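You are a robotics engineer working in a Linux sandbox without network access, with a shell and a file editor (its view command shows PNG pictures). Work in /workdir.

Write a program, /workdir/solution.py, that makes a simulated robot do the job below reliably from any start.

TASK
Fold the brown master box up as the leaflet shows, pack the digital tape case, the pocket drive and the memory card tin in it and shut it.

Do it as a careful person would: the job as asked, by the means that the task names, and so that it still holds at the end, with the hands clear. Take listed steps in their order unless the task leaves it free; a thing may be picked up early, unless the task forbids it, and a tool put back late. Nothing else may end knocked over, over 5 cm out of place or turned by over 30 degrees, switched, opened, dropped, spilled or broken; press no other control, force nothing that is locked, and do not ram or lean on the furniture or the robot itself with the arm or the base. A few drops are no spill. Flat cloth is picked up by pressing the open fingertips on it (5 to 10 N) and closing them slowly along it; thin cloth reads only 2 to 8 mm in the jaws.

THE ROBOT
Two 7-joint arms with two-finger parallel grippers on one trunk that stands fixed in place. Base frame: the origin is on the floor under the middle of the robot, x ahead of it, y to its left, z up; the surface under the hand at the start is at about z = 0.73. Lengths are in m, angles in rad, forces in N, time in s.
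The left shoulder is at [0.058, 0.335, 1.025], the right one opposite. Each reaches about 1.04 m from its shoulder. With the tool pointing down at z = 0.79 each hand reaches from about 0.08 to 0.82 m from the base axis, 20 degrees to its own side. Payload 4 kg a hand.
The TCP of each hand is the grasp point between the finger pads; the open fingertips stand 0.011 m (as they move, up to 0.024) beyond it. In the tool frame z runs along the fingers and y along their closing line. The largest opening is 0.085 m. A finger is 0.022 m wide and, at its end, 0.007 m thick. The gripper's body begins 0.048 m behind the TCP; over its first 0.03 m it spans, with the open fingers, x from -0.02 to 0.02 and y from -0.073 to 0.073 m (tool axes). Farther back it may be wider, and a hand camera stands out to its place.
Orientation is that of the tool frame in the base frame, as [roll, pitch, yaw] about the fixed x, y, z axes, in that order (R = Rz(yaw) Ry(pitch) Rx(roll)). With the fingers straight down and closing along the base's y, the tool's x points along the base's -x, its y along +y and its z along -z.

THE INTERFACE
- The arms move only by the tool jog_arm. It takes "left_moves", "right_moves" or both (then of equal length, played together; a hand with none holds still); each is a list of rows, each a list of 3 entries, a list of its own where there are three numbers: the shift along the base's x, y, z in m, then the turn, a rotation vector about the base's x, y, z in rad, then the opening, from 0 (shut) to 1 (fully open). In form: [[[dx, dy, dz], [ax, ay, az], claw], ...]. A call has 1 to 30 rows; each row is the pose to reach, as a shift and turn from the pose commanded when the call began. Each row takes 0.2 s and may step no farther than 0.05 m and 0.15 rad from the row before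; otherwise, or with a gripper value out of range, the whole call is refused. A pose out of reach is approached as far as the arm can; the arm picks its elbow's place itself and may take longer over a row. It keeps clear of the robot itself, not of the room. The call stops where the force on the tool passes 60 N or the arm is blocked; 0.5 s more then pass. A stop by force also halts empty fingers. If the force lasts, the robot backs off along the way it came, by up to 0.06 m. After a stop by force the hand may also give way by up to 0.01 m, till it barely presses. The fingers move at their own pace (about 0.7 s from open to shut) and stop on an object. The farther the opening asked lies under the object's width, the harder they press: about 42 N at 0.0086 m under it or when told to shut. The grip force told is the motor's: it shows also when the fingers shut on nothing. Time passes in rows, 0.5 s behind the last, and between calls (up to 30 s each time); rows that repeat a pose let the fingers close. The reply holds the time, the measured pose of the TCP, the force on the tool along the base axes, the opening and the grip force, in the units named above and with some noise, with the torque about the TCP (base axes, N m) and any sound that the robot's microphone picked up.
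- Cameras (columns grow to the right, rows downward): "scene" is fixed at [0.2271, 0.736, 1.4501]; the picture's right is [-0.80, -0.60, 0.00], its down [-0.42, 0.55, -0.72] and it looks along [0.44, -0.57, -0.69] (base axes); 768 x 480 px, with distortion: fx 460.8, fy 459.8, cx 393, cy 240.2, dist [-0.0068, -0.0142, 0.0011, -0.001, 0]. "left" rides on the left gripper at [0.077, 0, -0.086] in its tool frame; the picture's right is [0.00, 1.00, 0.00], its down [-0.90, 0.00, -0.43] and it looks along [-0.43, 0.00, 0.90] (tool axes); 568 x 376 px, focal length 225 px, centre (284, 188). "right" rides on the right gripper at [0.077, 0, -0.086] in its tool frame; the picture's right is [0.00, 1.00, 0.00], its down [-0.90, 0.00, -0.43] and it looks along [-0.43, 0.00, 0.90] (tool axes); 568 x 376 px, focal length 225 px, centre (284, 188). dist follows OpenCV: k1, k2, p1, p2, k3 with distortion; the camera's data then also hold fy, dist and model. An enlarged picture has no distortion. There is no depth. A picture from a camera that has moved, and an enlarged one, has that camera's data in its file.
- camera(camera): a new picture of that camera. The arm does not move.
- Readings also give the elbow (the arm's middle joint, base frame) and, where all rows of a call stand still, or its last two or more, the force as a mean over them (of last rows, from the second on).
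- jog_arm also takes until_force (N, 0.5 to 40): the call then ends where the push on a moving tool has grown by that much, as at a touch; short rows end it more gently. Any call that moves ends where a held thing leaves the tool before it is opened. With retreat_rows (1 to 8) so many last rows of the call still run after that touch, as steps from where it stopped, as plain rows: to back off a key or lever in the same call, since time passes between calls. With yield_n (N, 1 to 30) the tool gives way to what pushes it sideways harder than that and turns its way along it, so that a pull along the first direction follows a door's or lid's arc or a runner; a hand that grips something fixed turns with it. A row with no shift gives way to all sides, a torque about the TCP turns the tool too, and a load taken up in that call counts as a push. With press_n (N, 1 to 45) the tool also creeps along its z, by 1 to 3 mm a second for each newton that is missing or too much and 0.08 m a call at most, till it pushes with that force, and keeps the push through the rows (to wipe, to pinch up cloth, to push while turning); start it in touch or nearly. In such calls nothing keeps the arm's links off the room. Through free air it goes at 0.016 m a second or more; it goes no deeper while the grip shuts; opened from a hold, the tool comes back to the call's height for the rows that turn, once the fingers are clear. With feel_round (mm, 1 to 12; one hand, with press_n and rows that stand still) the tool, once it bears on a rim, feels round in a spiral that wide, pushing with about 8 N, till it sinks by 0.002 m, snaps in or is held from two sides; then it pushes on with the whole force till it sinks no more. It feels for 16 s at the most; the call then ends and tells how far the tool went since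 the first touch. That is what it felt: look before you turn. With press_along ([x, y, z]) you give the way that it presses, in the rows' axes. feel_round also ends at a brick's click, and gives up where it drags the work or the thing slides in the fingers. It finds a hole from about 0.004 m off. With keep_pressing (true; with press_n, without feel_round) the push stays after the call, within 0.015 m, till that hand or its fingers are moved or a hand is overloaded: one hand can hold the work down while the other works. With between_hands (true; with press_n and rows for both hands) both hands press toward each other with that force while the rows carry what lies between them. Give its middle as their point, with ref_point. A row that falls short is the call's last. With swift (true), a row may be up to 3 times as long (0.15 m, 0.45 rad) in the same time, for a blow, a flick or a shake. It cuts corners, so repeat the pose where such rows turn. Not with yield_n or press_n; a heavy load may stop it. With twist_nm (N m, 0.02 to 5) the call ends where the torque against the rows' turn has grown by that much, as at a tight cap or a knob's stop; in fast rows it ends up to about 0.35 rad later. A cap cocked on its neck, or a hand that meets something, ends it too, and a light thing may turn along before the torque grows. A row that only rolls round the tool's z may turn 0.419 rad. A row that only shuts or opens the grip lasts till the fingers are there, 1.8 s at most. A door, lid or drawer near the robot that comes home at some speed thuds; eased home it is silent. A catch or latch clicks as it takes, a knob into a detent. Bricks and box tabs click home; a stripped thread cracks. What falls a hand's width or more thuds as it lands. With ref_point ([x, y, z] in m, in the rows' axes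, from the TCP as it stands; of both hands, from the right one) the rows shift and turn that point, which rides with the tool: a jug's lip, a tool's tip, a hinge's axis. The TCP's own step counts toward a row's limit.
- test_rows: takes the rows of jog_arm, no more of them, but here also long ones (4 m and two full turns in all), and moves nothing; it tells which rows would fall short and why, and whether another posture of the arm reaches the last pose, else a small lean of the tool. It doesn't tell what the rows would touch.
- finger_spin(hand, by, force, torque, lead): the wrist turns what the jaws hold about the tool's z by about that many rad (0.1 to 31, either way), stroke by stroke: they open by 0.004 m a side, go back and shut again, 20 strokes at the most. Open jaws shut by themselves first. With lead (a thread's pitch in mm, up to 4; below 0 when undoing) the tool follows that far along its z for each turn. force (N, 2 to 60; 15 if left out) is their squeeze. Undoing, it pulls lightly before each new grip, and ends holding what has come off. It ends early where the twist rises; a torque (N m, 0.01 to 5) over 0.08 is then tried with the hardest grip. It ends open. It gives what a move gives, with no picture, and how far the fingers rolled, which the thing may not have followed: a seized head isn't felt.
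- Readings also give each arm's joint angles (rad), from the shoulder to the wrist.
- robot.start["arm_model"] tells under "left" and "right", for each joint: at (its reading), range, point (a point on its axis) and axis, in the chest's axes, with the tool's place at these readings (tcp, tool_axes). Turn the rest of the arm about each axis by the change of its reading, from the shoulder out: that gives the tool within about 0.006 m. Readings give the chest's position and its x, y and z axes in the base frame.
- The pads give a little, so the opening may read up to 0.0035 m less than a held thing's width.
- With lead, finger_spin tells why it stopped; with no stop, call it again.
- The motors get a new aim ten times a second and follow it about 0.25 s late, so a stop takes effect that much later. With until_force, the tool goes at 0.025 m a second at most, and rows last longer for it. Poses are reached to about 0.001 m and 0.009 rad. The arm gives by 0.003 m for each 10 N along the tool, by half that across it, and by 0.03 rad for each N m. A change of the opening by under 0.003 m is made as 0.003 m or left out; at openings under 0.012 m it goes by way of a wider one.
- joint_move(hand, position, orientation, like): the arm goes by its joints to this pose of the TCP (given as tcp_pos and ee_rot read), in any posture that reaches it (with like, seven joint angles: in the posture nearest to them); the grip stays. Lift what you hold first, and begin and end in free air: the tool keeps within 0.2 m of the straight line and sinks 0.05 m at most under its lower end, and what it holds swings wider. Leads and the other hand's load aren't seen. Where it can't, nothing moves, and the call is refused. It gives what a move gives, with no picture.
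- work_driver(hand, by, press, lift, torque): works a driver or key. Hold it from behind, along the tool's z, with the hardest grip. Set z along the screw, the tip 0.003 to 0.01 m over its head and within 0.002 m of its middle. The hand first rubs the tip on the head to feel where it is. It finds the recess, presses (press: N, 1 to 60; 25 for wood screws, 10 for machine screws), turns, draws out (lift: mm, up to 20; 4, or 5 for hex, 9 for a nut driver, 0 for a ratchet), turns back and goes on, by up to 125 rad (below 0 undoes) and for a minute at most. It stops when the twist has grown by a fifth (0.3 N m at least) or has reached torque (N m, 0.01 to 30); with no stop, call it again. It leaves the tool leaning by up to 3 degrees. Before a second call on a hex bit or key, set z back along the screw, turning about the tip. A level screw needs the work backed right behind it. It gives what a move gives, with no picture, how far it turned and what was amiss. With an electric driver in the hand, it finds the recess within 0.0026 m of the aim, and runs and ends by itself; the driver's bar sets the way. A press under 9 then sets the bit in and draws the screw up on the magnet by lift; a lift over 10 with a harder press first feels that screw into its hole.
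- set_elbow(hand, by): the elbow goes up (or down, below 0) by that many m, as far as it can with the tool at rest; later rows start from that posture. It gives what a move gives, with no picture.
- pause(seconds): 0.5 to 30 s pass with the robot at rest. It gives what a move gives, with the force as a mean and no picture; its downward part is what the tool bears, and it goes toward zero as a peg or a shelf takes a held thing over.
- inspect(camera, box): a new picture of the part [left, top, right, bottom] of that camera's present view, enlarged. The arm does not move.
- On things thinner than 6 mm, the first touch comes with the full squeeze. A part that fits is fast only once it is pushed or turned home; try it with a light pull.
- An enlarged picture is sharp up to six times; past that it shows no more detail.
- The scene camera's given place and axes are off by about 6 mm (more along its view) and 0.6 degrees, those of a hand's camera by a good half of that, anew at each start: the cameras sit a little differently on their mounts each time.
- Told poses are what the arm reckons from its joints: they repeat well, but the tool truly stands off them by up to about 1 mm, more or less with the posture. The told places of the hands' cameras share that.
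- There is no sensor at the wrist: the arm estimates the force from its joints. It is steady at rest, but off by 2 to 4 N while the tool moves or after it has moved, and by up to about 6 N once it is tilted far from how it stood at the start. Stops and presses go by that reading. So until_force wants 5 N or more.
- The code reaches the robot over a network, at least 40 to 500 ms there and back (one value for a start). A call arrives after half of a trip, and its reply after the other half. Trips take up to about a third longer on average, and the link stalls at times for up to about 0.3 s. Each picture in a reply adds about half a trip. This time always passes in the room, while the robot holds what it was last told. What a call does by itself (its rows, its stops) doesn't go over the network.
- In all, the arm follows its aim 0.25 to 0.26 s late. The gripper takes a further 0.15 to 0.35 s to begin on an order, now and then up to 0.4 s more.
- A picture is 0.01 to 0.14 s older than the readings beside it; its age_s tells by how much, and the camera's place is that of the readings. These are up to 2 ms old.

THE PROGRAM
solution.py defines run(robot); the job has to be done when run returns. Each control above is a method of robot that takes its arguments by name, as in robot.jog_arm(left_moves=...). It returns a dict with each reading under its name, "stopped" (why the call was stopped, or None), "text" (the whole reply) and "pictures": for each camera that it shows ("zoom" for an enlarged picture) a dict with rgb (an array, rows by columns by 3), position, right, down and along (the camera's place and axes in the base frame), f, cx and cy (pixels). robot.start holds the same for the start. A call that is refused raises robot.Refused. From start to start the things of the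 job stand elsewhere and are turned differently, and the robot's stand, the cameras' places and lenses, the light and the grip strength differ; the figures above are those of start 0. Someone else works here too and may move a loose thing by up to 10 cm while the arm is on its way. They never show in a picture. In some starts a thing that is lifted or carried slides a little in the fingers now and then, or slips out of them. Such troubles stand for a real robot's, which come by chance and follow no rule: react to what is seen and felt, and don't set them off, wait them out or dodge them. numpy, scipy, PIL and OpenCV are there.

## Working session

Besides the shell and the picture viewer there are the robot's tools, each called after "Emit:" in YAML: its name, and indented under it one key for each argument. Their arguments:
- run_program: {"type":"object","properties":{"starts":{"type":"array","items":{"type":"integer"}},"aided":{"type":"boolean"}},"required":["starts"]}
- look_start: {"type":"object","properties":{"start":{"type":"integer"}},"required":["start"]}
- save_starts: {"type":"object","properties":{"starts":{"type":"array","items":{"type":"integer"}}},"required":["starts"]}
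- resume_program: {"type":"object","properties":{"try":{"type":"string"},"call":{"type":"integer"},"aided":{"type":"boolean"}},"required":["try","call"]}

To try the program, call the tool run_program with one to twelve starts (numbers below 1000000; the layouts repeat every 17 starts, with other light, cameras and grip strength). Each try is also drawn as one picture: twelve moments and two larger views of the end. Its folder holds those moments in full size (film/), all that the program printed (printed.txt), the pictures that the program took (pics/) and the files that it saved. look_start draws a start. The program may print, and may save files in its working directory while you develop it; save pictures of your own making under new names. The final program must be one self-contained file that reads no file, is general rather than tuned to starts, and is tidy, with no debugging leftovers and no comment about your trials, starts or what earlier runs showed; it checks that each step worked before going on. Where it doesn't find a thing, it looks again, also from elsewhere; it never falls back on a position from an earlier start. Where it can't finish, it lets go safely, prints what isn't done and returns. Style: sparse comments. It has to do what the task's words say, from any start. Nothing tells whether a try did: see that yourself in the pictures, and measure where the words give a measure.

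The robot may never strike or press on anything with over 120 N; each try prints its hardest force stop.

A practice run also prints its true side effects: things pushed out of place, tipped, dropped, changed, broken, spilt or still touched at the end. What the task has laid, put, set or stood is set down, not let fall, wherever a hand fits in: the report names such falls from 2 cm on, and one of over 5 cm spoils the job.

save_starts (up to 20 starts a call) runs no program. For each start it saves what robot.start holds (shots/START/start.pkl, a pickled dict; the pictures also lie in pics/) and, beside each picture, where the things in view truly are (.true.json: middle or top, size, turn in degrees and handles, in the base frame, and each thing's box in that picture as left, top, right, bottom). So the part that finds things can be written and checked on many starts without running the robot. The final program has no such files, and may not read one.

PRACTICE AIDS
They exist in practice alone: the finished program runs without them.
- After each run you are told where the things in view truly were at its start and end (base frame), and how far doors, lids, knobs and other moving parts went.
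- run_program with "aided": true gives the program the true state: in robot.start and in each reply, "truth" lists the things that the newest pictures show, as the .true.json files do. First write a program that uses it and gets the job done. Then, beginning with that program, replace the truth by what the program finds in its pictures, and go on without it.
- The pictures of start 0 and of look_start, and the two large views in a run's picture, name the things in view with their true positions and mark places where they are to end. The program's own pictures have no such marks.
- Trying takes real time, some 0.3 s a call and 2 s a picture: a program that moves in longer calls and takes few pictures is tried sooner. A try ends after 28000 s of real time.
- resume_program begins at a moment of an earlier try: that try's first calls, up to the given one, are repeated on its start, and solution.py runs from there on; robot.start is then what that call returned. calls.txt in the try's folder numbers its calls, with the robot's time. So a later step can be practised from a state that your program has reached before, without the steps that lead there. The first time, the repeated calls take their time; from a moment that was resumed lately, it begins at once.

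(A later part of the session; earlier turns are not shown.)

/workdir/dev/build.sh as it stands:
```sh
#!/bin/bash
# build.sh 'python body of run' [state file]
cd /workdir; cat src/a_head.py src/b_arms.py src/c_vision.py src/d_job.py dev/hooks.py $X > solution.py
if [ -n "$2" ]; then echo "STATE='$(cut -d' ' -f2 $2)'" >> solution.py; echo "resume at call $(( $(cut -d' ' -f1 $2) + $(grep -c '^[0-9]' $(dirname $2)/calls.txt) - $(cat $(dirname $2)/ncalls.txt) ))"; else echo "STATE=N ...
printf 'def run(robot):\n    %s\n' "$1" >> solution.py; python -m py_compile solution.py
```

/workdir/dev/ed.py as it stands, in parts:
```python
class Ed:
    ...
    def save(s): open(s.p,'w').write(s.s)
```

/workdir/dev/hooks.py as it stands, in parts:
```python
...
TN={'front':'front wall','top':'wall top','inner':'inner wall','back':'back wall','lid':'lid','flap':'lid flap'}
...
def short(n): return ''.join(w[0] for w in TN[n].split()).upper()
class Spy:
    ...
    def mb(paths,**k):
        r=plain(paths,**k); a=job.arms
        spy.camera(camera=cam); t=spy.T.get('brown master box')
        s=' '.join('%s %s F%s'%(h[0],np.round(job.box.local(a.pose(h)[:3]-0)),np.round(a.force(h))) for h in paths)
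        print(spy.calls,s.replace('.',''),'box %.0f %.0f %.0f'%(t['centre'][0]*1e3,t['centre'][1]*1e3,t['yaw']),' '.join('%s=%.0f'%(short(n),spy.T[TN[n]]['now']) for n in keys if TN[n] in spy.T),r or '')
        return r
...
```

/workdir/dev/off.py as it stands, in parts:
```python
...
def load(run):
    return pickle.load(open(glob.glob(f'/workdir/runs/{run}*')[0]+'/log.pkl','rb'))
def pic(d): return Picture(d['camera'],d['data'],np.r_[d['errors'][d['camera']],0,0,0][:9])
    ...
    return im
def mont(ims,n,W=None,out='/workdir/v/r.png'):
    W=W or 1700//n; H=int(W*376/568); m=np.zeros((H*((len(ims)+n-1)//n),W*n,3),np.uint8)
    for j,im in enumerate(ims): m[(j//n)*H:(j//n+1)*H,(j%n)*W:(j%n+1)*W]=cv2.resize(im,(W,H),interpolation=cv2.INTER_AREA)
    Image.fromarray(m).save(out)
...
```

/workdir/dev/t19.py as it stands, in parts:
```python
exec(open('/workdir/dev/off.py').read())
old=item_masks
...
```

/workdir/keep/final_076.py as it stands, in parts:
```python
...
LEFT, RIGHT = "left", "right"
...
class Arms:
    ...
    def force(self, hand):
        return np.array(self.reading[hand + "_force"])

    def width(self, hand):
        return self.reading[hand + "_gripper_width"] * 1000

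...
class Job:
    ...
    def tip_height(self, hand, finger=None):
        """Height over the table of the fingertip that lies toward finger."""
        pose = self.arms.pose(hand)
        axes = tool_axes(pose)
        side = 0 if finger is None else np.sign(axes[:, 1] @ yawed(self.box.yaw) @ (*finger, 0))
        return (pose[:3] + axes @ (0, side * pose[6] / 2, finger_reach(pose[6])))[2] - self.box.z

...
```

Emit:
run_program:
  starts: [34,35,36,37,38]

```text
start 34: the program ran to its end; ended at 701 s after 409 calls; force stops 0; side effects: none; picture: runs/076_start34/film.png
truly, at the start (base frame, m): brown master box middle [0.611, 0.201, 0.731], turned 4.0 degrees; digital tape case middle [0.696, -0.064, 0.747], turned 86.0 degrees; brown master box inside top [0.611, 0.202, 0.733], turned 4.0 degrees; pocket drive middle [0.784, -0.07, 0.747], turned 86.0 degrees; memory card tin middle [0.872, -0.077, 0.747], turned 86.0 degrees; brown master box left side middle [0.489, 0.192, 0.731], turned to 0.0 degrees (shut 90.0, open 0.0); brown master box left back ear middle [0.481, 0.305, 0.731], turned to 0.0 degrees (shut 90.0, open 0.0); brown master box left front ear middle [0.496, 0.08, 0.731], turned to -0.0 degrees (shut 90.0, open 0.0); brown master box back wall middle [0.604, 0.314, 0.731], turned to -0.0 degrees (shut 90.0, open 0.0); brown master box front wall middle [0.619, 0.088, 0.731], turned to -0.0 degrees (shut 90.0, open 0.0); brown master box left lid wing middle [0.484, 0.417, 0.731], turned to 0.0 degrees (shut 90.0, open 0.0); brown master box wall top middle [0.621, 0.058, 0.731], turned to -0.0 degrees (shut 90.0, open 0.0); brown master box lid middle [0.597, 0.422, 0.731], turned to 0.0 degrees (shut 90.0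, open 0.0); brown master box inner wall middle [0.623, 0.029, 0.731], turned to -0.0 degrees (shut 90.0, open 0.0); brown master box right side middle [0.734, 0.209, 0.731], turned to 0.0 degrees (shut 90.0, open 0.0); brown master box right back ear middle [0.727, 0.321, 0.731], turned to 0.0 degrees (shut 90.0, open 0.0)
truly, at the end (base frame, m): brown master box wall top middle [0.552, 0.042, 0.785], turned to 88.7 degrees (shut 90.0, open 0.0); brown master box front wall middle [0.552, 0.039, 0.758], turned to 89.5 degrees (shut 90.0, open 0.0); brown master box inner wall middle [0.552, 0.046, 0.759], turned to 90.5 degrees (shut 90.0, open 0.0); brown master box lid flap middle [0.552, 0.051, 0.76], turned to 86.7 degrees (shut 90.0, open 0.0); brown master box back wall middle [0.553, 0.213, 0.758], turned to 87.6 degrees (shut 90.0, open 0.0); brown master box lid middle [0.553, 0.133, 0.783], turned to 93.0 degrees (shut 90.0, open 0.0); brown master box right lid wing middle [0.645, 0.129, 0.763], turned to 90.4 degrees (shut 90.0, open 0.0); brown master box left lid wing middle [0.461, 0.13, 0.763], turned to 90.4 degrees (shut 90.0, open 0.0); brown master box right side middle [0.65, 0.125, 0.758], turned to 89.4 degrees (shut 90.0, open 0.0); brown master box left side middle [0.456, 0.126, 0.758], turned to 89.4 degrees (shut 90.0, open 0.0); masters board middle [0.784, -0.07, 0.734], turned 86.0 degrees; yellow choir t-shirt middle [0.83, -0.304, 0.763], its own corners (two of the hem, then the upper outer ends) [[0.764, -0.307, 0.731], [0.82, -0.309, 0.731], [0.858, -0.403, 0.731], [0.772, -0.226, 0.736]], the middle of its top edge [0.912, -0.31, 0.732], 20% lying open; master box leaflet middle [0.946, 0.243, 0.863], turned -87.0 degrees
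truly, parts that move: brown master box left side turns from 90 (shut) to 0 (open) degrees: 0 at the start, 0 to 143 on the way, 89.4 at the end; brown master box left back ear turns from 90 (shut) to 0 (open) degrees: 0 at the start, -18.8 to 143.2 on the way, 89.5 at the end; brown master box left front ear turns from 90 (shut) to 0 (open) degrees: -0 at the start, -18.8 to 143.3 on the way, 89.6 at the end; brown master box back wall turns from 90 (shut) to 0 (open) degrees: -0 at the start, -2.2 to 90.5 on the way, 87.6 at the end; brown master box front wall turns from 90 (shut) to 0 (open) degrees: -0 at the start, -0.2 to 91.3 on the way, 89.5 at the end; brown master box left lid wing turns from 90 (shut) to 0 (open) degrees: 0 at the start, 0 to 154.4 on the way, 90.4 at the end; brown master box wall top turns from 90 (shut) to 0 (open) degrees: -0 at the start, -0.1 to 89.6 on the way, 88.7 at the end; brown master box lid turns from 90 (shut) to 0 (open) degrees: 0 at the start, -1.2 to 93 on the way, 93 at the end
The box is folded, packed and shut.

start 35: the program ran to its end; ended at 596 s after 362 calls; force stops 0; side effects: none; picture: runs/076_start35/film.png
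truly, at the start (base frame, m): brown master box middle [0.62, 0.192, 0.731], turned 1.0 degrees; digital tape case middle [0.686, -0.133, 0.747], turned -92.0 degrees; brown master box inside top [0.62, 0.193, 0.733], turned 1.0 degrees; pocket drive middle [0.598, -0.129, 0.747], turned -92.0 degrees; memory card tin middle [0.51, -0.125, 0.747], turned -92.0 degrees; brown master box left side middle [0.497, 0.189, 0.731], turned to 0.0 degrees (shut 90.0, open 0.0); brown master box left back ear middle [0.495, 0.302, 0.731], turned to 0.0 degrees (shut 90.0, open 0.0); brown master box back wall middle [0.618, 0.305, 0.731], turned to -0.0 degrees (shut 90.0, open 0.0); masters board middle [0.598, -0.129, 0.734], turned -92.0 degrees; brown master box left front ear middle [0.499, 0.077, 0.731], turned to -0.0 degrees (shut 90.0, open 0.0); brown master box left lid wing middle [0.504, 0.414, 0.731], turned to 0.0 degrees (shut 90.0, open 0.0); brown master box front wall middle [0.622, 0.078, 0.731], turned to -0.0 degrees (shut 90.0, open 0.0); brown master box lid middle [0.616, 0.413, 0.731], turned to 0.0 degrees (shut 90.0, open 0.0); brown master box wall top middle [0.623, 0.048, 0.731], turned to -0.0 degrees (shut 90.0, open 0.0); brown master box right side middle [0.743, 0.194, 0.731], turned to 0.0 degrees (shut 90.0, open 0.0); brown master box right back ear middle [0.741, 0.306, 0.731], turned to 0.0 degrees (shut 90.0, open 0.0)
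truly, at the end (base frame, m): brown master box wall top middle [0.496, 0.0, 0.785], turned to 83.3 degrees (shut 90.0, open 0.0); masters board middle [0.598, -0.129, 0.734], turned -92.0 degrees; brown master box front wall middle [0.496, -0.003, 0.758], turned to 89.5 degrees (shut 90.0, open 0.0); brown master box inner wall middle [0.496, 0.004, 0.759], turned to 95.9 degrees (shut 90.0, open 0.0); brown master box lid flap middle [0.496, 0.009, 0.762], turned to 87.1 degrees (shut 90.0, open 0.0); brown master box back wall middle [0.499, 0.172, 0.758], turned to 87.6 degrees (shut 90.0, open 0.0); brown master box lid middle [0.498, 0.091, 0.784], turned to 92.6 degrees (shut 90.0, open 0.0); brown master box right lid wing middle [0.589, 0.087, 0.763], turned to 90.3 degrees (shut 90.0, open 0.0); brown master box right side middle [0.594, 0.083, 0.758], turned to 89.3 degrees (shut 90.0, open 0.0); brown master box left lid wing middle [0.406, 0.089, 0.763], turned to 90.2 degrees (shut 90.0, open 0.0); brown master box left side middle [0.401, 0.085, 0.758], turned to 89.3 degrees (shut 90.0, open 0.0); yellow choir t-shirt middle [0.78, -0.354, 0.763], its own corners (two of the hem, then the upper outer ends) [[0.714, -0.357, 0.731], [0.77, -0.359, 0.731], [0.808, -0.453, 0.731], [0.722, -0.276, 0.736]], the middle of its top edge [0.862, -0.36, 0.732], 20% lying open
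truly, parts that move: brown master box left side turns from 90 (shut) to 0 (open) degrees: 0 at the start, -0.1 to 142.9 on the way, 89.3 at the end; brown master box left back ear turns from 90 (shut) to 0 (open) degrees: 0 at the start, -18.3 to 143.2 on the way, 90 at the end; brown master box back wall turns from 90 (shut) to 0 (open) degrees: -0 at the start, -2 to 90.5 on the way, 87.6 at the end; brown master box left front ear turns from 90 (shut) to 0 (open) degrees: -0 at the start, -18.4 to 143.3 on the way, 89.6 at the end; brown master box left lid wing turns from 90 (shut) to 0 (open) degrees: 0 at the start, 0 to 154.3 on the way, 90.2 at the end; brown master box front wall turns from 90 (shut) to 0 (open) degrees: -0 at the start, -2.5 to 91.4 on the way, 89.5 at the end; brown master box lid turns from 90 (shut) to 0 (open) degrees: 0 at the start, -1.1 to 92.6 on the way, 92.6 at the end; brown master box wall top turns from 90 (shut) to 0 (open) degrees: -0 at the start, -0.1 to 86.1 on the way, 83.3 at the end
The box is folded, packed and shut.

start 36: the program ran to its end; ended at 704 s after 357 calls; force stops 0; side effects: none; picture: runs/076_start36/film.png
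truly, at the start (base frame, m): brown master box middle [0.515, 0.08, 0.731], turned -26.0 degrees; digital tape case middle [0.421, -0.223, 0.747], turned 90.0 degrees; brown master box inside top [0.516, 0.082, 0.733], turned -26.0 degrees; pocket drive middle [0.509, -0.223, 0.747], turned 90.0 degrees; memory card tin middle [0.597, -0.224, 0.747], turned 90.0 degrees; masters board middle [0.509, -0.223, 0.734], turned 90.0 degrees; yellow choir t-shirt middle [0.68, -0.404, 0.763], its own corners (two of the hem, then the upper outer ends) [[0.614, -0.407, 0.731], [0.67, -0.409, 0.731], [0.708, -0.503, 0.731], [0.622, -0.326, 0.736]], the middle of its top edge [0.762, -0.41, 0.732], 20% lying open; brown master box left side middle [0.404, 0.134, 0.731], turned to 0.0 degrees (shut 90.0, open 0.0); brown master box left back ear middle [0.453, 0.235, 0.731], turned to 0.0 degrees (shut 90.0, open 0.0); brown master box left front ear middle [0.355, 0.033, 0.731], turned to -0.0 degrees (shut 90.0, open 0.0); brown master box back wall middle [0.564, 0.182, 0.731], turned to -0.0 degrees (shut 90.0, open 0.0); brown master box front wall middle [0.466, -0.022, 0.731], turned to -0.0 degrees (shut 90.0, open 0.0); brown master box wall top middle [0.453, -0.048, 0.731], turned to -0.0 degrees (shut 90.0, open 0.0); brown master box right front ear middle [0.577, -0.075, 0.731], turned to -0.0 degrees (shut 90.0, open 0.0); brown master box inner wall middle [0.44, -0.075, 0.731], turned to -0.0 degrees (shut 90.0, open 0.0); brown master box right side middle [0.626, 0.027, 0.731], turned to 0.0 degrees (shut 90.0, open 0.0)
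truly, at the end (base frame, m): brown master box wall top middle [0.497, 0.003, 0.785], turned to 77.6 degrees (shut 90.0, open 0.0); masters board middle [0.509, -0.223, 0.734], turned 90.0 degrees; brown master box front wall middle [0.497, -0.001, 0.758], turned to 89.6 degrees (shut 90.0, open 0.0); brown master box inner wall middle [0.497, 0.006, 0.76], turned to 101.5 degrees (shut 90.0, open 0.0); brown master box lid flap middle [0.497, 0.011, 0.762], turned to 87.2 degrees (shut 90.0, open 0.0); brown master box back wall middle [0.499, 0.174, 0.758], turned to 87.6 degrees (shut 90.0, open 0.0); brown master box lid middle [0.498, 0.093, 0.784], turned to 92.5 degrees (shut 90.0, open 0.0); brown master box right lid wing middle [0.59, 0.089, 0.764], turned to 90.5 degrees (shut 90.0, open 0.0); brown master box left lid wing middle [0.406, 0.091, 0.764], turned to 91.0 degrees (shut 90.0, open 0.0); brown master box right side middle [0.595, 0.086, 0.758], turned to 89.3 degrees (shut 90.0, open 0.0); brown master box left side middle [0.401, 0.087, 0.758], turned to 89.3 degrees (shut 90.0, open 0.0); yellow choir t-shirt middle [0.68, -0.404, 0.763], its own corners (two of the hem, then the upper outer ends) [[0.614, -0.407, 0.731], [0.67, -0.409, 0.731], [0.708, -0.503, 0.731], [0.622, -0.326, 0.736]], the middle of its top edge [0.762, -0.41, 0.732], 20% lying open; orange record cloth middle [0.678, 0.663, 0.75], its own corners [[0.665, 0.655, 0.731], [0.605, 0.59, 0.736], [0.745, 0.6, 0.731], [0.72, 0.738, 0.731]], 29% lying open
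truly, parts that move: brown master box left side turns from 90 (shut) to 0 (open) degrees: 0 at the start, 0 to 143.9 on the way, 89.3 at the end; brown master box left back ear turns from 90 (shut) to 0 (open) degrees: 0 at the start, -21.1 to 141.7 on the way, 89.7 at the end; brown master box left front ear turns from 90 (shut) to 0 (open) degrees: -0 at the start, -21.1 to 143.6 on the way, 89.6 at the end; brown master box back wall turns from 90 (shut) to 0 (open) degrees: -0 at the start, -1.5 to 90.5 on the way, 87.6 at the end; brown master box front wall turns from 90 (shut) to 0 (open) degrees: -0 at the start, -0.3 to 91.3 on the way, 89.6 at the end; brown master box wall top turns from 90 (shut) to 0 (open) degrees: -0 at the start, -0.1 to 82.8 on the way, 77.6 at the end; brown master box right front ear turns from 90 (shut) to 0 (open) degrees: -0 at the start, -15.9 to 141.1 on the way, 89.6 at the end; brown master box inner wall turns from 90 (shut) to 0 (open) degrees: -0 at the start, -0 to 122.2 on the way, 101.5 at the end
The box is folded, packed and shut.

start 37: the program ran to its end; ended at 645 s after 359 calls; force stops 0; side effects: none; picture: runs/076_start37/film.png
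truly, at the start (base frame, m): brown master box middle [0.624, 0.218, 0.731], turned 8.0 degrees; digital tape case middle [0.494, -0.068, 0.747], turned 85.0 degrees; brown master box inside top [0.624, 0.219, 0.733], turned 8.0 degrees; pocket drive middle [0.581, -0.076, 0.747], turned 85.0 degrees; memory card tin middle [0.669, -0.084, 0.747], turned 85.0 degrees; brown master box left back ear middle [0.487, 0.313, 0.731], turned to 0.0 degrees (shut 90.0, open 0.0); brown master box left side middle [0.502, 0.201, 0.731], turned to 0.0 degrees (shut 90.0, open 0.0); masters board middle [0.581, -0.076, 0.734], turned 85.0 degrees; brown master box back wall middle [0.609, 0.33, 0.731], turned to -0.0 degrees (shut 90.0, open 0.0); brown master box left lid wing middle [0.483, 0.425, 0.731], turned to 0.0 degrees (shut 90.0, open 0.0); brown master box left front ear middle [0.517, 0.09, 0.731], turned to -0.0 degrees (shut 90.0, open 0.0); brown master box lid middle [0.595, 0.437, 0.731], turned to 0.0 degrees (shut 90.0, open 0.0); brown master box front wall middle [0.639, 0.105, 0.731], turned to -0.0 degrees (shut 90.0, open 0.0); yellow choir t-shirt middle [0.78, -0.254, 0.763], its own corners (two of the hem, then the upper outer ends) [[0.714, -0.257, 0.731], [0.771, -0.259, 0.731], [0.808, -0.352, 0.731], [0.723, -0.176, 0.736]], the middle of its top edge [0.862, -0.26, 0.732], 20% lying open; brown master box wall top middle [0.643, 0.076, 0.731], turned to -0.0 degrees (shut 90.0, open 0.0); brown master box inner wall middle [0.647, 0.047, 0.731], turned to -0.0 degrees (shut 90.0, open 0.0)
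truly, at the end (base frame, m): brown master box middle [0.497, 0.127, 0.731], turned -1.0 degrees; brown master box wall top middle [0.496, 0.043, 0.785], turned to 86.0 degrees (shut 90.0, open 0.0); masters board middle [0.582, -0.076, 0.734], turned 85.0 degrees; brown master box front wall middle [0.496, 0.04, 0.758], turned to 89.5 degrees (shut 90.0, open 0.0); brown master box inner wall middle [0.496, 0.047, 0.759], turned to 93.2 degrees (shut 90.0, open 0.0); brown master box lid flap middle [0.496, 0.051, 0.761], turned to 86.9 degrees (shut 90.0, open 0.0); brown master box back wall middle [0.498, 0.214, 0.758], turned to 87.6 degrees (shut 90.0, open 0.0); brown master box lid middle [0.497, 0.134, 0.784], turned to 92.8 degrees (shut 90.0, open 0.0); brown master box right lid wing middle [0.589, 0.129, 0.763], turned to 90.1 degrees (shut 90.0, open 0.0); brown master box right side middle [0.594, 0.125, 0.758], turned to 89.4 degrees (shut 90.0, open 0.0); brown master box left lid wing middle [0.405, 0.132, 0.763], turned to 89.9 degrees (shut 90.0, open 0.0); brown master box left side middle [0.4, 0.128, 0.758], turned to 89.4 degrees (shut 90.0, open 0.0); yellow choir t-shirt middle [0.78, -0.254, 0.763], its own corners (two of the hem, then the upper outer ends) [[0.714, -0.257, 0.731], [0.771, -0.259, 0.731], [0.808, -0.352, 0.731], [0.723, -0.176, 0.736]], the middle of its top edge [0.862, -0.26, 0.732], 20% lying open
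truly, parts that move: brown master box left back ear turns from 90 (shut) to 0 (open) degrees: 0 at the start, -20.8 to 141.6 on the way, 90 at the end; brown master box left side turns from 90 (shut) to 0 (open) degrees: 0 at the start, 0 to 143.7 on the way, 89.4 at the end; brown master box back wall turns from 90 (shut) to 0 (open) degrees: -0 at the start, -0.3 to 90.5 on the way, 87.6 at the end; brown master box left lid wing turns from 90 (shut) to 0 (open) degrees: 0 at the start, 0 to 153.4 on the way, 89.9 at the end; brown master box left front ear turns from 90 (shut) to 0 (open) degrees: -0 at the start, -20.8 to 142 on the way, 89.6 at the end; brown master box lid turns from 90 (shut) to 0 (open) degrees: 0 at the start, -1.1 to 92.8 on the way, 92.8 at the end; brown master box front wall turns from 90 (shut) to 0 (open) degrees: -0 at the start, -0.3 to 91.2 on the way, 89.5 at the end; brown master box wall top turns from 90 (shut) to 0 (open) degrees: -0 at the start, -0.1 to 91.3 on the way, 86 at the end
The box is folded, packed and shut.

start 38: the program ran to its end; ended at 712 s after 435 calls; force stops 0; side effects: none; picture: runs/076_start38/film.png
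truly, at the start (base frame, m): brown master box middle [0.649, 0.087, 0.731], turned 6.0 degrees; digital tape case middle [0.647, -0.186, 0.747], turned 81.0 degrees; brown master box inside top [0.648, 0.089, 0.733], turned 6.0 degrees; pocket drive middle [0.734, -0.2, 0.747], turned 81.0 degrees; memory card tin middle [0.821, -0.214, 0.747], turned 81.0 degrees; brown master box left back ear middle [0.514, 0.185, 0.731], turned to 0.0 degrees (shut 90.0, open 0.0); brown master box left lid wing middle [0.512, 0.298, 0.731], turned to 0.0 degrees (shut 90.0, open 0.0); brown master box left front ear middle [0.539, -0.038, 0.731], turned to -0.0 degrees (shut 90.0, open 0.0); brown master box left side middle [0.526, 0.073, 0.731], turned to 0.0 degrees (shut 90.0, open 0.0); brown master box back wall middle [0.636, 0.2, 0.731], turned to -0.0 degrees (shut 90.0, open 0.0); brown master box lid middle [0.624, 0.307, 0.731], turned to 0.0 degrees (shut 90.0, open 0.0); brown master box inner wall middle [0.668, -0.084, 0.731], turned to -0.0 degrees (shut 90.0, open 0.0); masters board middle [0.734, -0.2, 0.734], turned 81.0 degrees; brown master box wall top middle [0.664, -0.055, 0.731], turned to -0.0 degrees (shut 90.0, open 0.0); brown master box front wall middle [0.661, -0.026, 0.731], turned to -0.0 degrees (shut 90.0, open 0.0); brown master box lid flap middle [0.613, 0.41, 0.731], turned to 0.0 degrees (shut 90.0, open 0.0)
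truly, at the end (base frame, m): brown master box middle [0.54, 0.086, 0.731], turned -1.0 degrees; brown master box wall top middle [0.539, 0.002, 0.784], turned to 91.2 degrees (shut 90.0, open 0.0); brown master box front wall middle [0.539, -0.001, 0.758], turned to 89.5 degrees (shut 90.0, open 0.0); brown master box lid flap middle [0.539, 0.01, 0.763], turned to 87.5 degrees (shut 90.0, open 0.0); brown master box inner wall middle [0.539, 0.006, 0.758], turned to 88.0 degrees (shut 90.0, open 0.0); brown master box back wall middle [0.541, 0.173, 0.758], turned to 87.6 degrees (shut 90.0, open 0.0); brown master box lid middle [0.54, 0.093, 0.785], turned to 92.1 degrees (shut 90.0, open 0.0); masters board middle [0.734, -0.2, 0.734], turned 81.0 degrees; brown master box right lid wing middle [0.632, 0.088, 0.764], turned to 90.5 degrees (shut 90.0, open 0.0); brown master box left lid wing middle [0.448, 0.091, 0.764], turned to 90.2 degrees (shut 90.0, open 0.0); brown master box right side middle [0.637, 0.084, 0.758], turned to 89.5 degrees (shut 90.0, open 0.0); brown master box left side middle [0.443, 0.087, 0.758], turned to 89.5 degrees (shut 90.0, open 0.0); yellow choir t-shirt middle [0.83, -0.404, 0.763], its own corners (two of the hem, then the upper outer ends) [[0.764, -0.407, 0.731], [0.82, -0.409, 0.731], [0.858, -0.503, 0.731], [0.772, -0.326, 0.736]], the middle of its top edge [0.912, -0.41, 0.732], 20% lying open
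truly, parts that move: brown master box left back ear turns from 90 (shut) to 0 (open) degrees: 0 at the start, -20.4 to 142.2 on the way, 89.5 at the end; brown master box left lid wing turns from 90 (shut) to 0 (open) degrees: 0 at the start, -0.1 to 154.4 on the way, 90.2 at the end; brown master box left front ear turns from 90 (shut) to 0 (open) degrees: -0 at the start, -20.4 to 143.2 on the way, 89.6 at the end; brown master box left side turns from 90 (shut) to 0 (open) degrees: 0 at the start, -0.3 to 143.6 on the way, 89.5 at the end; brown master box back wall turns from 90 (shut) to 0 (open) degrees: -0 at the start, -1 to 90.5 on the way, 87.6 at the end; brown master box lid turns from 90 (shut) to 0 (open) degrees: 0 at the start, -1 to 92.1 on the way, 92.1 at the end; brown master box inner wall turns from 90 (shut) to 0 (open) degrees: -0 at the start, -0 to 121.9 on the way, 88 at the end; brown master box wall top turns from 90 (shut) to 0 (open) degrees: -0 at the start, -0.1 to 92.2 on the way, 91.2 at the end
Trouble: the tabs don't click home
The box is folded, packed and shut.
```

```bash
cd /workdir && cat > dev/chk.py <<'EOF'
# chk.py RUN: per start, the last right-hand picture of the open packed tray and the last right-hand picture (shut)
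import sys,glob,os,json,numpy as np,cv2
from PIL import Image
rows=[]
for d in sorted(glob.glob(f'/workdir/runs/{sys.argv[1]}_*')):
    fs=sorted(glob.glob(d+'/pics/*_right.png'),key=lambda f:int(os.path.basename(f).split('_')[0]))
    def blue(f):
        a=np.asarray(Image.open(f).convert('RGB')).astype(int); return ((a[...,2]>1.5*a[...,0])&(a[...,2]>90)).sum()
    k=max(i for i,f in enumerate(fs) if blue(f)>900)
    pair=[]
    for f in (fs[k],fs[-1]):
        im=cv2.resize((255*(np.asarray(Image.open(f).convert('RGB'))/255.)**0.8).astype(np.uint8),(390,258),interpolation=cv2.INTER_AREA)
        cv2.putText(im,d.split('start')[1]+' '+os.path.basename(f)[:3],(4,18),0,0.6,(255,255,0),2); pair.append(im)
    rows.append(np.hstack(pair))
if len(rows)%2: rows.append(rows[0]*0)
Image.fromarray(np.vstack([np.hstack(rows[i:i+2]) for i in range(0,len(rows),2)])).save('/workdir/v/r.png')
EOF
python dev/chk.py 076; cat > /tmp/a.py <<'EOF'
exec(open('/workdir/dev/off.py').read())
for d0 in sorted(glob.glob('/workdir/runs/058_*')+glob.glob('/workdir/runs/065_*')):
    L=pickle.load(open(d0+'/log.pkl','rb')); out={}
    for d in L:
        t=d['truth'].get('wall top')
        if t and t['now']>60: out[d['tag']]=t['now']
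    print(d0[-12:],{k[:8]:v for k,v in out.items()}, open(d0+'/printed.txt').read().split('[4]')[1].split('[5]')[0][:90].replace('\n',' '))
EOF
python /tmp/a.py
```

```text
/058_start10 {'raise_ba': 87.4, 'fold_lid': 87.4, 'lower_tr': 85.9, 'pack0': 85.9, 'pack1': 85.9, 'pack2': 85.9, 'shut': 88.5}  c217 F14 ;Trouble: the inner wall doesn't fold over  ! 234 LT  ! 257 LT  ! 265  click, cl
/058_start11 {'raise_ba': 78.6, 'fold_lid': 78.6, 'lower_tr': 76.8, 'pack0': 76.8, 'pack1': 76.8, 'pack2': 76.8, 'shut': 81.9}  c205 F13 ; ! 220 LT  ! 228  click, click F25 
/058_start12 {'raise_ba': 80.9, 'fold_lid': 80.8, 'lower_tr': 78.6, 'pack0': 78.6, 'pack1': 78.6, 'pack2': 78.6, 'shut': 91.7}  c153 F14 ; ! 175  click, click F31 
/058_start13 {'raise_ba': 73.9, 'fold_lid': 73.9, 'lower_tr': 72.8, 'pack0': 72.8, 'pack1': 72.8, 'pack2': 72.8, 'shut': 79.0}  c141 F15 ;Trouble: the inner wall doesn't fold over Trouble: the inner wall doesn't fold 
/058_start14 {'raise_ba': 81.8, 'fold_lid': 81.8, 'lower_tr': 80.2, 'pack0': 80.2, 'pack1': 80.2, 'pack2': 80.2, 'shut': 86.2}  c143 F13 ;Trouble: the inner wall doesn't fold over Trouble: the inner wall doesn't fold 
s/058_start8 {'raise_ba': 77.4, 'fold_lid': 77.4, 'lower_tr': 75.7, 'pack0': 75.7, 'pack1': 75.7, 'pack2': 75.7, 'shut': 78.9}  c149 F13 ;Trouble: the inner wall doesn't fold over Trouble: the inner wall doesn't fold 
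/065_start16 {'raise_ba': 77.3, 'fold_lid': 77.3, 'lower_tr': 75.1, 'pack0': 75.1, 'pack1': 75.1, 'pack2': 75.1, 'shut': 92.6}  c142 F12 ; F26 ! 169  click, click F29 
/065_start17 {'raise_ba': 81.5, 'fold_lid': 81.5, 'lower_tr': 79.5, 'pack0': 79.5, 'pack1': 79.5, 'pack2': 79.5, 'shut': 91.7}  c147 F14 ; ! 171  click, click F28 
/065_start18 {'raise_ba': 80.0, 'fold_lid': 80.0, 'lower_tr': 77.9, 'pack0': 77.9, 'pack1': 77.9, 'pack2': 77.9, 'shut': 89.7}  c150 F16 ; ! 174  click, click F26 
/065_start19 {'raise_ba': 85.7, 'fold_lid': 85.7, 'lower_tr': 83.3, 'pack0': 83.3, 'pack1': 83.3, 'pack2': 83.3, 'shut': 90.0}  c151 F13 ; F26 ! 177  click, click F28 
/065_start23 {'raise_ba': 86.9, 'fold_lid': 86.8, 'lower_tr': 85.0, 'pack0': 85.0, 'pack1': 85.0, 'pack2': 85.0, 'shut': 91.4}  c157 F13 ; F26 ! 182  click, click F29 
/065_start27 {'raise_ba': 85.7, 'fold_lid': 85.6, 'lower_tr': 83.9, 'pack0': 83.9, 'pack1': 83.9, 'pack2': 83.9, 'shut': 91.0}  c148 F14 ; ! 172  click, click F31 
```

View /workdir/v/r.png

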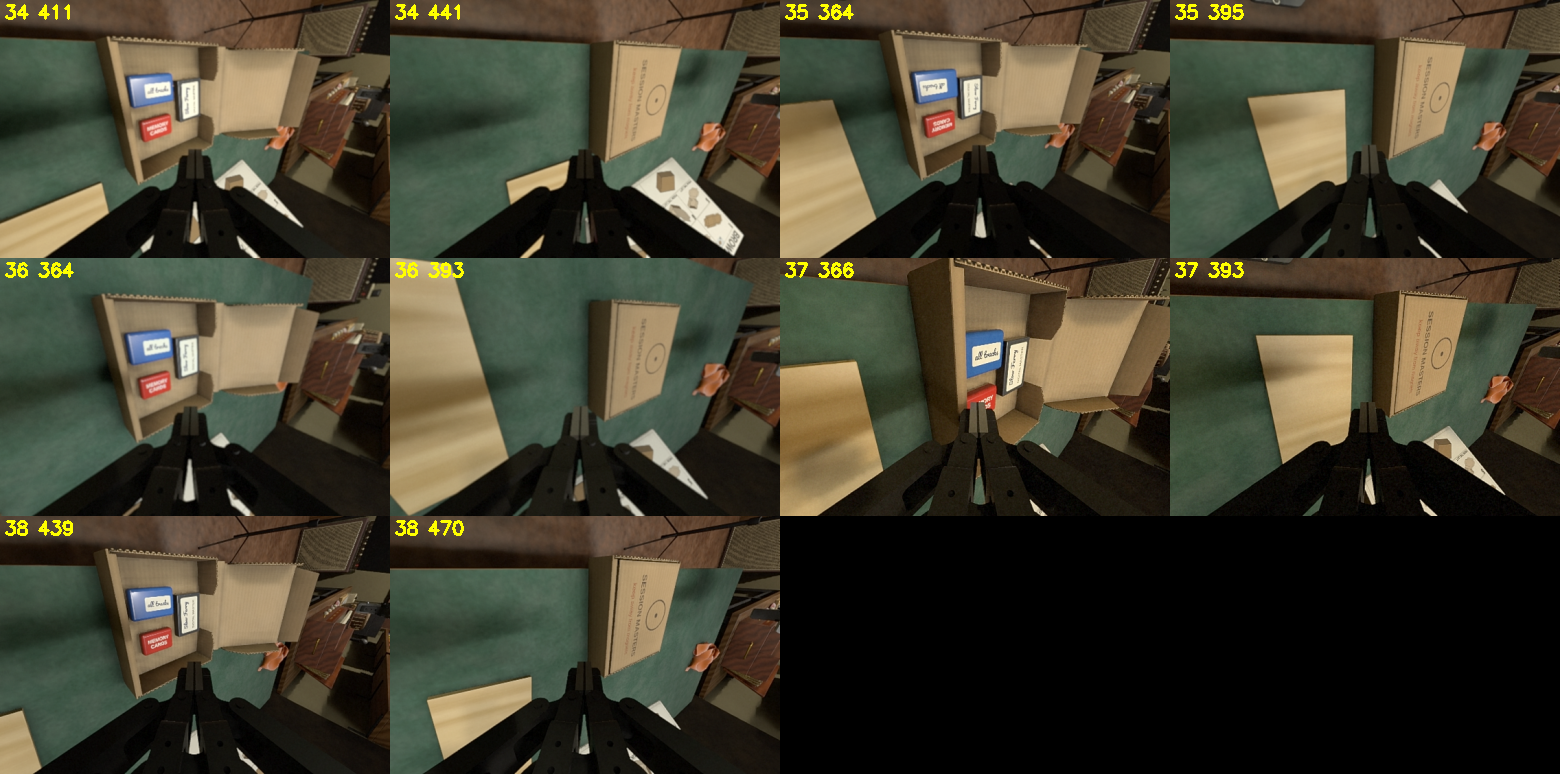

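```bash
cd /workdir; cat >> dev/x3.py <<'EOF'
def tabs(job,spy):
    pt=job.press_tabs; mb=job.arms.move_both
    def m(paths,**k):
        r=mb(paths,**k); a=job.arms; spy.camera(camera='scene'); T=spy.T
        if 'wall top' not in spy.last: spy.camera(camera='right')
        print('\n',spy.calls,list(paths)[0][0],'z%.1f'%job.tip_height(LEFT),'FL',np.round(a.force(LEFT)).astype(int),'FR',np.round(a.force(RIGHT)).astype(int),'w%.1f'%a.width(RIGHT),' '.join('%s=%.0f'%(short(n),T[TN[n]]['now']) for n in ('front','top','inner',('side',1),('side',-1)) if TN[n] in T),end='')
        return r
    def p():
        job.arms.move_both=m; r=pt(); job.arms.move_both=mb; return r
    job.press_tabs=p
EOF
X=dev/x3.py dev/build.sh 'job,spy=drive(robot,STEPS[:5]+[tabs]+STEPS[5:6],STATE)'
```

```text
(no output)
```

Emit:
run_program:
  starts: [36,38]
  aided: true

```text
start 36: the program ran to its end; ended at 366 s after 190 calls; force stops 0; side effects: none; picture: runs/077_start36/film.png
truly, at the start (base frame, m): brown master box middle [0.515, 0.08, 0.731], turned -26.0 degrees; digital tape case middle [0.421, -0.223, 0.747], turned 90.0 degrees; brown master box inside top [0.516, 0.082, 0.733], turned -26.0 degrees; pocket drive middle [0.509, -0.223, 0.747], turned 90.0 degrees; memory card tin middle [0.597, -0.224, 0.747], turned 90.0 degrees; masters board middle [0.509, -0.223, 0.734], turned 90.0 degrees; yellow choir t-shirt middle [0.68, -0.404, 0.763], its own corners (two of the hem, then the upper outer ends) [[0.614, -0.407, 0.731], [0.67, -0.409, 0.731], [0.708, -0.503, 0.731], [0.622, -0.326, 0.736]], the middle of its top edge [0.762, -0.41, 0.732], 20% lying open; brown master box left side middle [0.404, 0.134, 0.731], turned to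 0.0 degrees (shut 90.0, open 0.0); brown master box left back ear middle [0.453, 0.235, 0.731], turned to 0.0 degrees (shut 90.0, open 0.0); brown master box left front ear middle [0.355, 0.033, 0.731], turned to -0.0 degrees (shut 90.0, open 0.0); brown master box back wall middle [0.564, 0.182, 0.731], turned to -0.0 degrees (shut 90.0, open 0.0); brown master box front wall middle [0.466, -0.022, 0.731], turned to -0.0 degrees (shut 90.0, open 0.0); brown master box wall top middle [0.453, -0.048, 0.731], turned to -0.0 degrees (shut 90.0, open 0.0); brown master box right front ear middle [0.577, -0.075, 0.731], turned to -0.0 degrees (shut 90.0, open 0.0); brown master box inner wall middle [0.44, -0.075, 0.731], turned to -0.0 degrees (shut 90.0, open 0.0); brown master box right side middle [0.626, 0.027, 0.731], turned to 0.0 degrees (shut 90.0, open 0.0)
truly, at the end (base frame, m): brown master box middle [0.519, 0.168, 0.732], turned 1.0 degrees; digital tape case middle [0.421, -0.223, 0.747], turned 90.0 degrees; brown master box inside top [0.519, 0.169, 0.733], turned 1.0 degrees; pocket drive middle [0.509, -0.223, 0.747], turned 90.0 degrees; memory card tin middle [0.597, -0.224, 0.747], turned 90.0 degrees; brown master box left side middle [0.422, 0.166, 0.758], turned to 88.9 degrees (shut 90.0, open 0.0); brown master box left back ear middle [0.449, 0.253, 0.759], turned to 84.0 degrees (shut 90.0, open 0.0); brown master box left front ear middle [0.453, 0.083, 0.759], turned to 89.6 degrees (shut 90.0, open 0.0); brown master box wall top middle [0.52, 0.084, 0.785], turned to 84.6 degrees (shut 90.0, open 0.0); brown master box inner wall middle [0.52, 0.088, 0.759], turned to 94.6 degrees (shut 90.0, open 0.0); brown master box front wall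 middle [0.52, 0.081, 0.758], turned to 89.5 degrees (shut 90.0, open 0.0); brown master box back wall middle [0.517, 0.281, 0.732], turned to -0.0 degrees (shut 90.0, open 0.0); brown master box right back ear middle [0.585, 0.256, 0.759], turned to 83.3 degrees (shut 90.0, open 0.0); brown master box right side middle [0.616, 0.169, 0.758], turned to 88.9 degrees (shut 90.0, open 0.0); masters board middle [0.509, -0.223, 0.734], turned 90.0 degrees; brown master box left lid wing middle [0.402, 0.39, 0.732], turned to 0.1 degrees (shut 90.0, open 0.0)
truly, parts that move: brown master box left side turns from 90 (shut) to 0 (open) degrees: 0 at the start, 0 to 144 on the way, 88.9 at the end; brown master box left back ear turns from 90 (shut) to 0 (open) degrees: 0 at the start, -21.6 to 143.4 on the way, 84 at the end; brown master box left front ear turns from 90 (shut) to 0 (open) degrees: -0 at the start, -21.6 to 141.6 on the way, 89.6 at the end; brown master box back wall turns from 90 (shut) to 0 (open) degrees: -0 at the start, -1.1 to -0 on the way, -0 at the end; brown master box front wall turns from 90 (shut) to 0 (open) degrees: -0 at the start, -0.4 to 91.3 on the way, 89.5 at the end; brown master box wall top turns from 90 (shut) to 0 (open) degrees: -0 at the start, -0.1 to 84.6 on the way, 84.6 at the end; brown master box right front ear turns from 90 (shut) to 0 (open) degrees: -0 at the start, -17.9 to 143 on the way, 89.6 at the end; brown master box inner wall turns from 90 (shut) to 0 (open) degrees: -0 at the start, -0.2 to 122.4 on the way, 94.6 at the end
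 [0] c17 F3 ; [1] c38 F18 501,171,0.2; RS 84/84 LS 84/84 [2] c77 F13 ; RFE 84/84 RBE 84/83 LBE 85/84 LFE 83/83 [3] c130 F3 ; IW 26/29 [4] c155 F12 ;
 177 l z68.2 FL [0 1 0] FR [0 0 5] w9.1 FW=90 WT=60 IW=119 RS=88 LS=88
 179 l z59.7 FL [-4  4 26] FR [1 0 4] w9.1 FW=90 WT=62 IW=118 RS=88 LS=88
 181 l z59.5 FL [-6  5 33] FR [1 0 4] w9.5 FW=90 WT=65 IW=115 RS=88 LS=88 ! 182  click, click
 183 r z57.8 FL [-4  4 28] FR [ 0  0 -1] w10.5 FW=90 WT=83 IW=96 RS=89 LS=89 [5] c187 F33 ;END FW=90 WT=85 IW=95 LS=89 LFE=90 LBE=84 RS=89 RFE=90 RBE=83

start 38: the program ran to its end; ended at 307 s after 192 calls; force stops 0; side effects: none; picture: runs/077_start38/film.png
truly, at the start (base frame, m): brown master box middle [0.649, 0.087, 0.731], turned 6.0 degrees; digital tape case middle [0.647, -0.186, 0.747], turned 81.0 degrees; brown master box inside top [0.648, 0.089, 0.733], turned 6.0 degrees; pocket drive middle [0.734, -0.2, 0.747], turned 81.0 degrees; memory card tin middle [0.821, -0.214, 0.747], turned 81.0 degrees; brown master box left back ear middle [0.514, 0.185, 0.731], turned to 0.0 degrees (shut 90.0, open 0.0); brown master box left lid wing middle [0.512, 0.298, 0.731], turned to 0.0 degrees (shut 90.0, open 0.0); brown master box left front ear middle [0.539, -0.038, 0.731], turned to -0.0 degrees (shut 90.0, open 0.0); brown master box left side middle [0.526, 0.073, 0.731], turned to 0.0 degrees (shut 90.0, open 0.0); brown master box back wall middle [0.636, 0.2, 0.731], turned to -0.0 degrees (shut 90.0, open 0.0); brown master box lid middle [0.624, 0.307, 0.731], turned to 0.0 degrees (shut 90.0, open 0.0); brown master box inner wall middle [0.668, -0.084, 0.731], turned to -0.0 degrees (shut 90.0, open 0.0); masters board middle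 [0.734, -0.2, 0.734], turned 81.0 degrees; brown master box wall top middle [0.664, -0.055, 0.731], turned to -0.0 degrees (shut 90.0, open 0.0); brown master box front wall middle [0.661, -0.026, 0.731], turned to -0.0 degrees (shut 90.0, open 0.0); brown master box lid flap middle [0.613, 0.41, 0.731], turned to 0.0 degrees (shut 90.0, open 0.0)
truly, at the end (base frame, m): brown master box middle [0.547, 0.17, 0.732], turned 0.0 degrees; digital tape case middle [0.647, -0.186, 0.747], turned 81.0 degrees; brown master box inside top [0.547, 0.171, 0.733], turned 0.0 degrees; pocket drive middle [0.734, -0.2, 0.747], turned 81.0 degrees; memory card tin middle [0.821, -0.214, 0.747], turned 81.0 degrees; brown master box left side middle [0.45, 0.17, 0.758], turned to 88.8 degrees (shut 90.0, open 0.0); brown master box left back ear middle [0.479, 0.256, 0.759], turned to 83.1 degrees (shut 90.0, open 0.0); brown master box wall top middle [0.547, 0.086, 0.785], turned to 81.3 degrees (shut 90.0, open 0.0); brown master box left front ear middle [0.479, 0.086, 0.759], turned to 89.6 degrees (shut 90.0, open 0.0); brown master box inner wall middle [0.547, 0.09, 0.759], turned to 97.8 degrees (shut 90.0, open 0.0); brown master box front wall middle [0.547, 0.083, 0.758], turned to 89.5 degrees (shut 90.0, open 0.0); brown master box back wall middle [0.547, 0.283, 0.732], turned to -0.1 degrees (shut 90.0, open 0.0); brown master box right back ear middle [0.615, 0.257, 0.759], turned to 81.9 degrees (shut 90.0, open 0.0); brown master box right side middle [0.644, 0.17, 0.758], turned to 88.8 degrees (shut 90.0, open 0.0); brown master box left lid wing middle [0.434, 0.394, 0.732], turned to 0.0 degrees (shut 90.0, open 0.0); brown master box lid middle [0.547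, 0.391, 0.731], turned to 0.1 degrees (shut 90.0, open 0.0)
truly, parts that move: brown master box left back ear turns from 90 (shut) to 0 (open) degrees: 0 at the start, -19.3 to 141.9 on the way, 83.1 at the end; brown master box left lid wing turns from 90 (shut) to 0 (open) degrees: 0 at the start, 0 to 0.1 on the way, 0 at the end; brown master box left front ear turns from 90 (shut) to 0 (open) degrees: -0 at the start, -19.4 to 139.4 on the way, 89.6 at the end; brown master box left side turns from 90 (shut) to 0 (open) degrees: 0 at the start, 0 to 143.2 on the way, 88.8 at the end; brown master box back wall turns from 90 (shut) to 0 (open) degrees: -0 at the start, -1.2 to 0.5 on the way, -0.1 at the end; brown master box lid turns from 90 (shut) to 0 (open) degrees: 0 at the start, -0.2 to 0.1 on the way, 0.1 at the end; brown master box inner wall turns from 90 (shut) to 0 (open) degrees: -0 at the start, -0.3 to 122.4 on the way, 97.8 at the end; brown master box wall top turns from 90 (shut) to 0 (open) degrees: -0 at the start, -0.1 to 81.3 on the way, 81.3 at the end
 [0] c16 F3 ; [1] c37 F15 542,170,0.2; RS 80/82 RS 85/87 ! 71 LT  LS 89/84 [2] c81 F13 ; RFE 84/84 RBE 84/82 LBE 86/83 LFE 80/82 [3] c132 F5 ; IW 28/27 [4] c157 F12 ;
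 179 l z67.7 FL [-1  0  0] FR [ 1 -1  0] w9.2 FW=90 WT=60 IW=119 RS=88 LS=88
 181 l z58.7 FL [-7  1 24] FR [2 1 0] w9.2 FW=90 WT=61 IW=118 RS=88 LS=88
 183 l z58.2 FL [-7  2 28] FR [3 0 0] w9.2 FW=90 WT=67 IW=113 RS=88 LS=88 ! 184  click, click
 185 r z57.0 FL [-5  2 26] FR [ 1  0 -1] w10.5 FW=90 WT=81 IW=98 RS=89 LS=89 [5] c189 F28 ;END FW=90 WT=81 IW=98 LS=89 LFE=90 LBE=83 RS=89 RFE=90 RBE=82
```

```bash
cd /workdir && sed -n 150,245p runs/076_start38/calls.txt | awk '{printf "%s:%s%s ",$1,$2,substr($4,1,1)}'; echo; ls runs/076_start38/ runs/076_start38/film; ls runs/076_start38/pics | grep png | tr '\n' ' '
```

```text
150:241.1j 151:245.0j 152:248.2j 153:250.6j 154:251.9j 155:254.5j 156:255.9j 157:258.9j 158:260.7j 159:262.1j 160:264.2j 161:265.3j 162:266.5j 163:270.4j 164:273.2j 165:274.6j 166:276.5j 167:279.1j 168:280.5j 169:282.4j 170:284.8j 171:286.2j 172:288.1j 173:290.5j 174:291.9j 175:293.9j 176:295.8j 177:297.0j 178:298.9j 179:301.3j 180:302.5j 181:304.4j 182:306.8j 183:308.6j 184:310.5j 185:312.9j 186:313.8j 187:314.9j 188:316.3j 189:319.2j 190:319.3c 191:319.4c 192:319.6c 193:319.7c 194:322.5j 195:322.6c 196:324.0j 197:326.0j 198:327.9j 199:327.9c 200:329.6j 201:333.1j 202:335.5j 203:337.1j 204:339.6j 205:341.0j 206:343.8j 207:345.6j 208:347.2j 209:348.2j 210:350.0j 211:351.1j 212:352.2j 213:356.2j 214:359.0j 215:360.4j 216:362.3j 217:364.1j 218:366.0j 219:368.4j 220:369.7j 221:373.2j 222:375.0j 223:375.0c 224:376.1j 225:378.5j 226:380.7j 227:382.9j 228:387.7j 229:394.3p 230:397.2j 231:399.2j 232:400.4j 233:401.7j 234:401.8c 235:401.9c 236:402.0c 237:406.5j 238:409.0j 239:410.4j 240:410.5c 241:411.9j 242:413.9j 243:416.4j 244:416.5c 245:417.7j 
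runs/076_start38/:
calls.txt
film
film.png
pics
printed.txt
solution.py

runs/076_start38/film:
00_0s.png
01_46s.png
02_94s.png
03_150s.png
04_221s.png
05_320s.png
06_424s.png
07_493s.png
08_526s.png
09_596s.png
10_674s.png
11_712s.png
000_left.png 000_right.png 000_scene.png 001_left.png 002_right.png 003_scene.png 005_left.png 006_right.png 009_left.png 010_right.png 012_left.png 013_right.png 016_left.png 017_right.png 019_left.png 020_right.png 028_left.png 029_right.png 031_left.png 032_right.png 040_left.png 041_right.png 046_right.png 051_left.png 060_left.png 063_left.png 064_scene.png 066_left.png 077_left.png 079_left.png 080_scene.png 084_right.png 089_left.png 097_left.png 099_left.png 100_scene.png 102_left.png 110_left.png 112_left.png 113_scene.png 115_left.png 123_left.png 125_left.png 126_scene.png 128_left.png 136_left.png 138_left.png 139_scene.png 144_left.png 149_right.png 161_right.png 163_right.png 164_scene.png 169_left.png 173_right.png 221_left.png 222_left.png 223_right.png 224_scene.png 226_left.png 230_right.png 256_left.png 269_left.png 270_right.png 271_scene.png 275_right.png 279_left.png 290_left.png 292_left.png 293_scene.png 295_left.png 303_left.png 306_left.png 307_scene.png 310_left.png 321_left.png 323_left.png 325_scene.png 331_left.png 338_left.png 339_right.png 340_scene.png 344_right.png 345_scene.png 347_right.png 348_scene.png 350_right.png 351_scene.png 353_right.png 354_scene.png 356_right.png 363_right.png 364_right.png 372_right.png 374_right.png 381_right.png 382_right.png 390_right.png 392_right.png 395_right.png 396_scene.png 398_right.png 399_scene.png 401_right.png 409_right.png 410_left.png 411_scene.png 412_right.png 419_right.png 426_right.png 427_left.png 428_scene.png 429_right.png 436_right.png 439_right.png 443_left.png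 452_right.png 453_left.png 454_scene.png 464_right.png 465_left.png 466_scene.png 470_right.png 471_left.png 472_scene.png 
```

```bash
cd /workdir && python - <<'EOF'
from PIL import Image
import numpy as np,cv2
d='runs/076_start38/pics/'
fs=['161_right','173_right','221_left','223_right','226_left','230_right']
ims=[cv2.resize((255*(np.asarray(Image.open(d+f+'.png').convert('RGB'))/255.)**0.75).astype(np.uint8),(568,376)) for f in fs]
Image.fromarray(np.vstack([np.hstack(ims[:3]),np.hstack(ims[3:])])).save('v/r.png')
EOF
```

```text
(no output)
```

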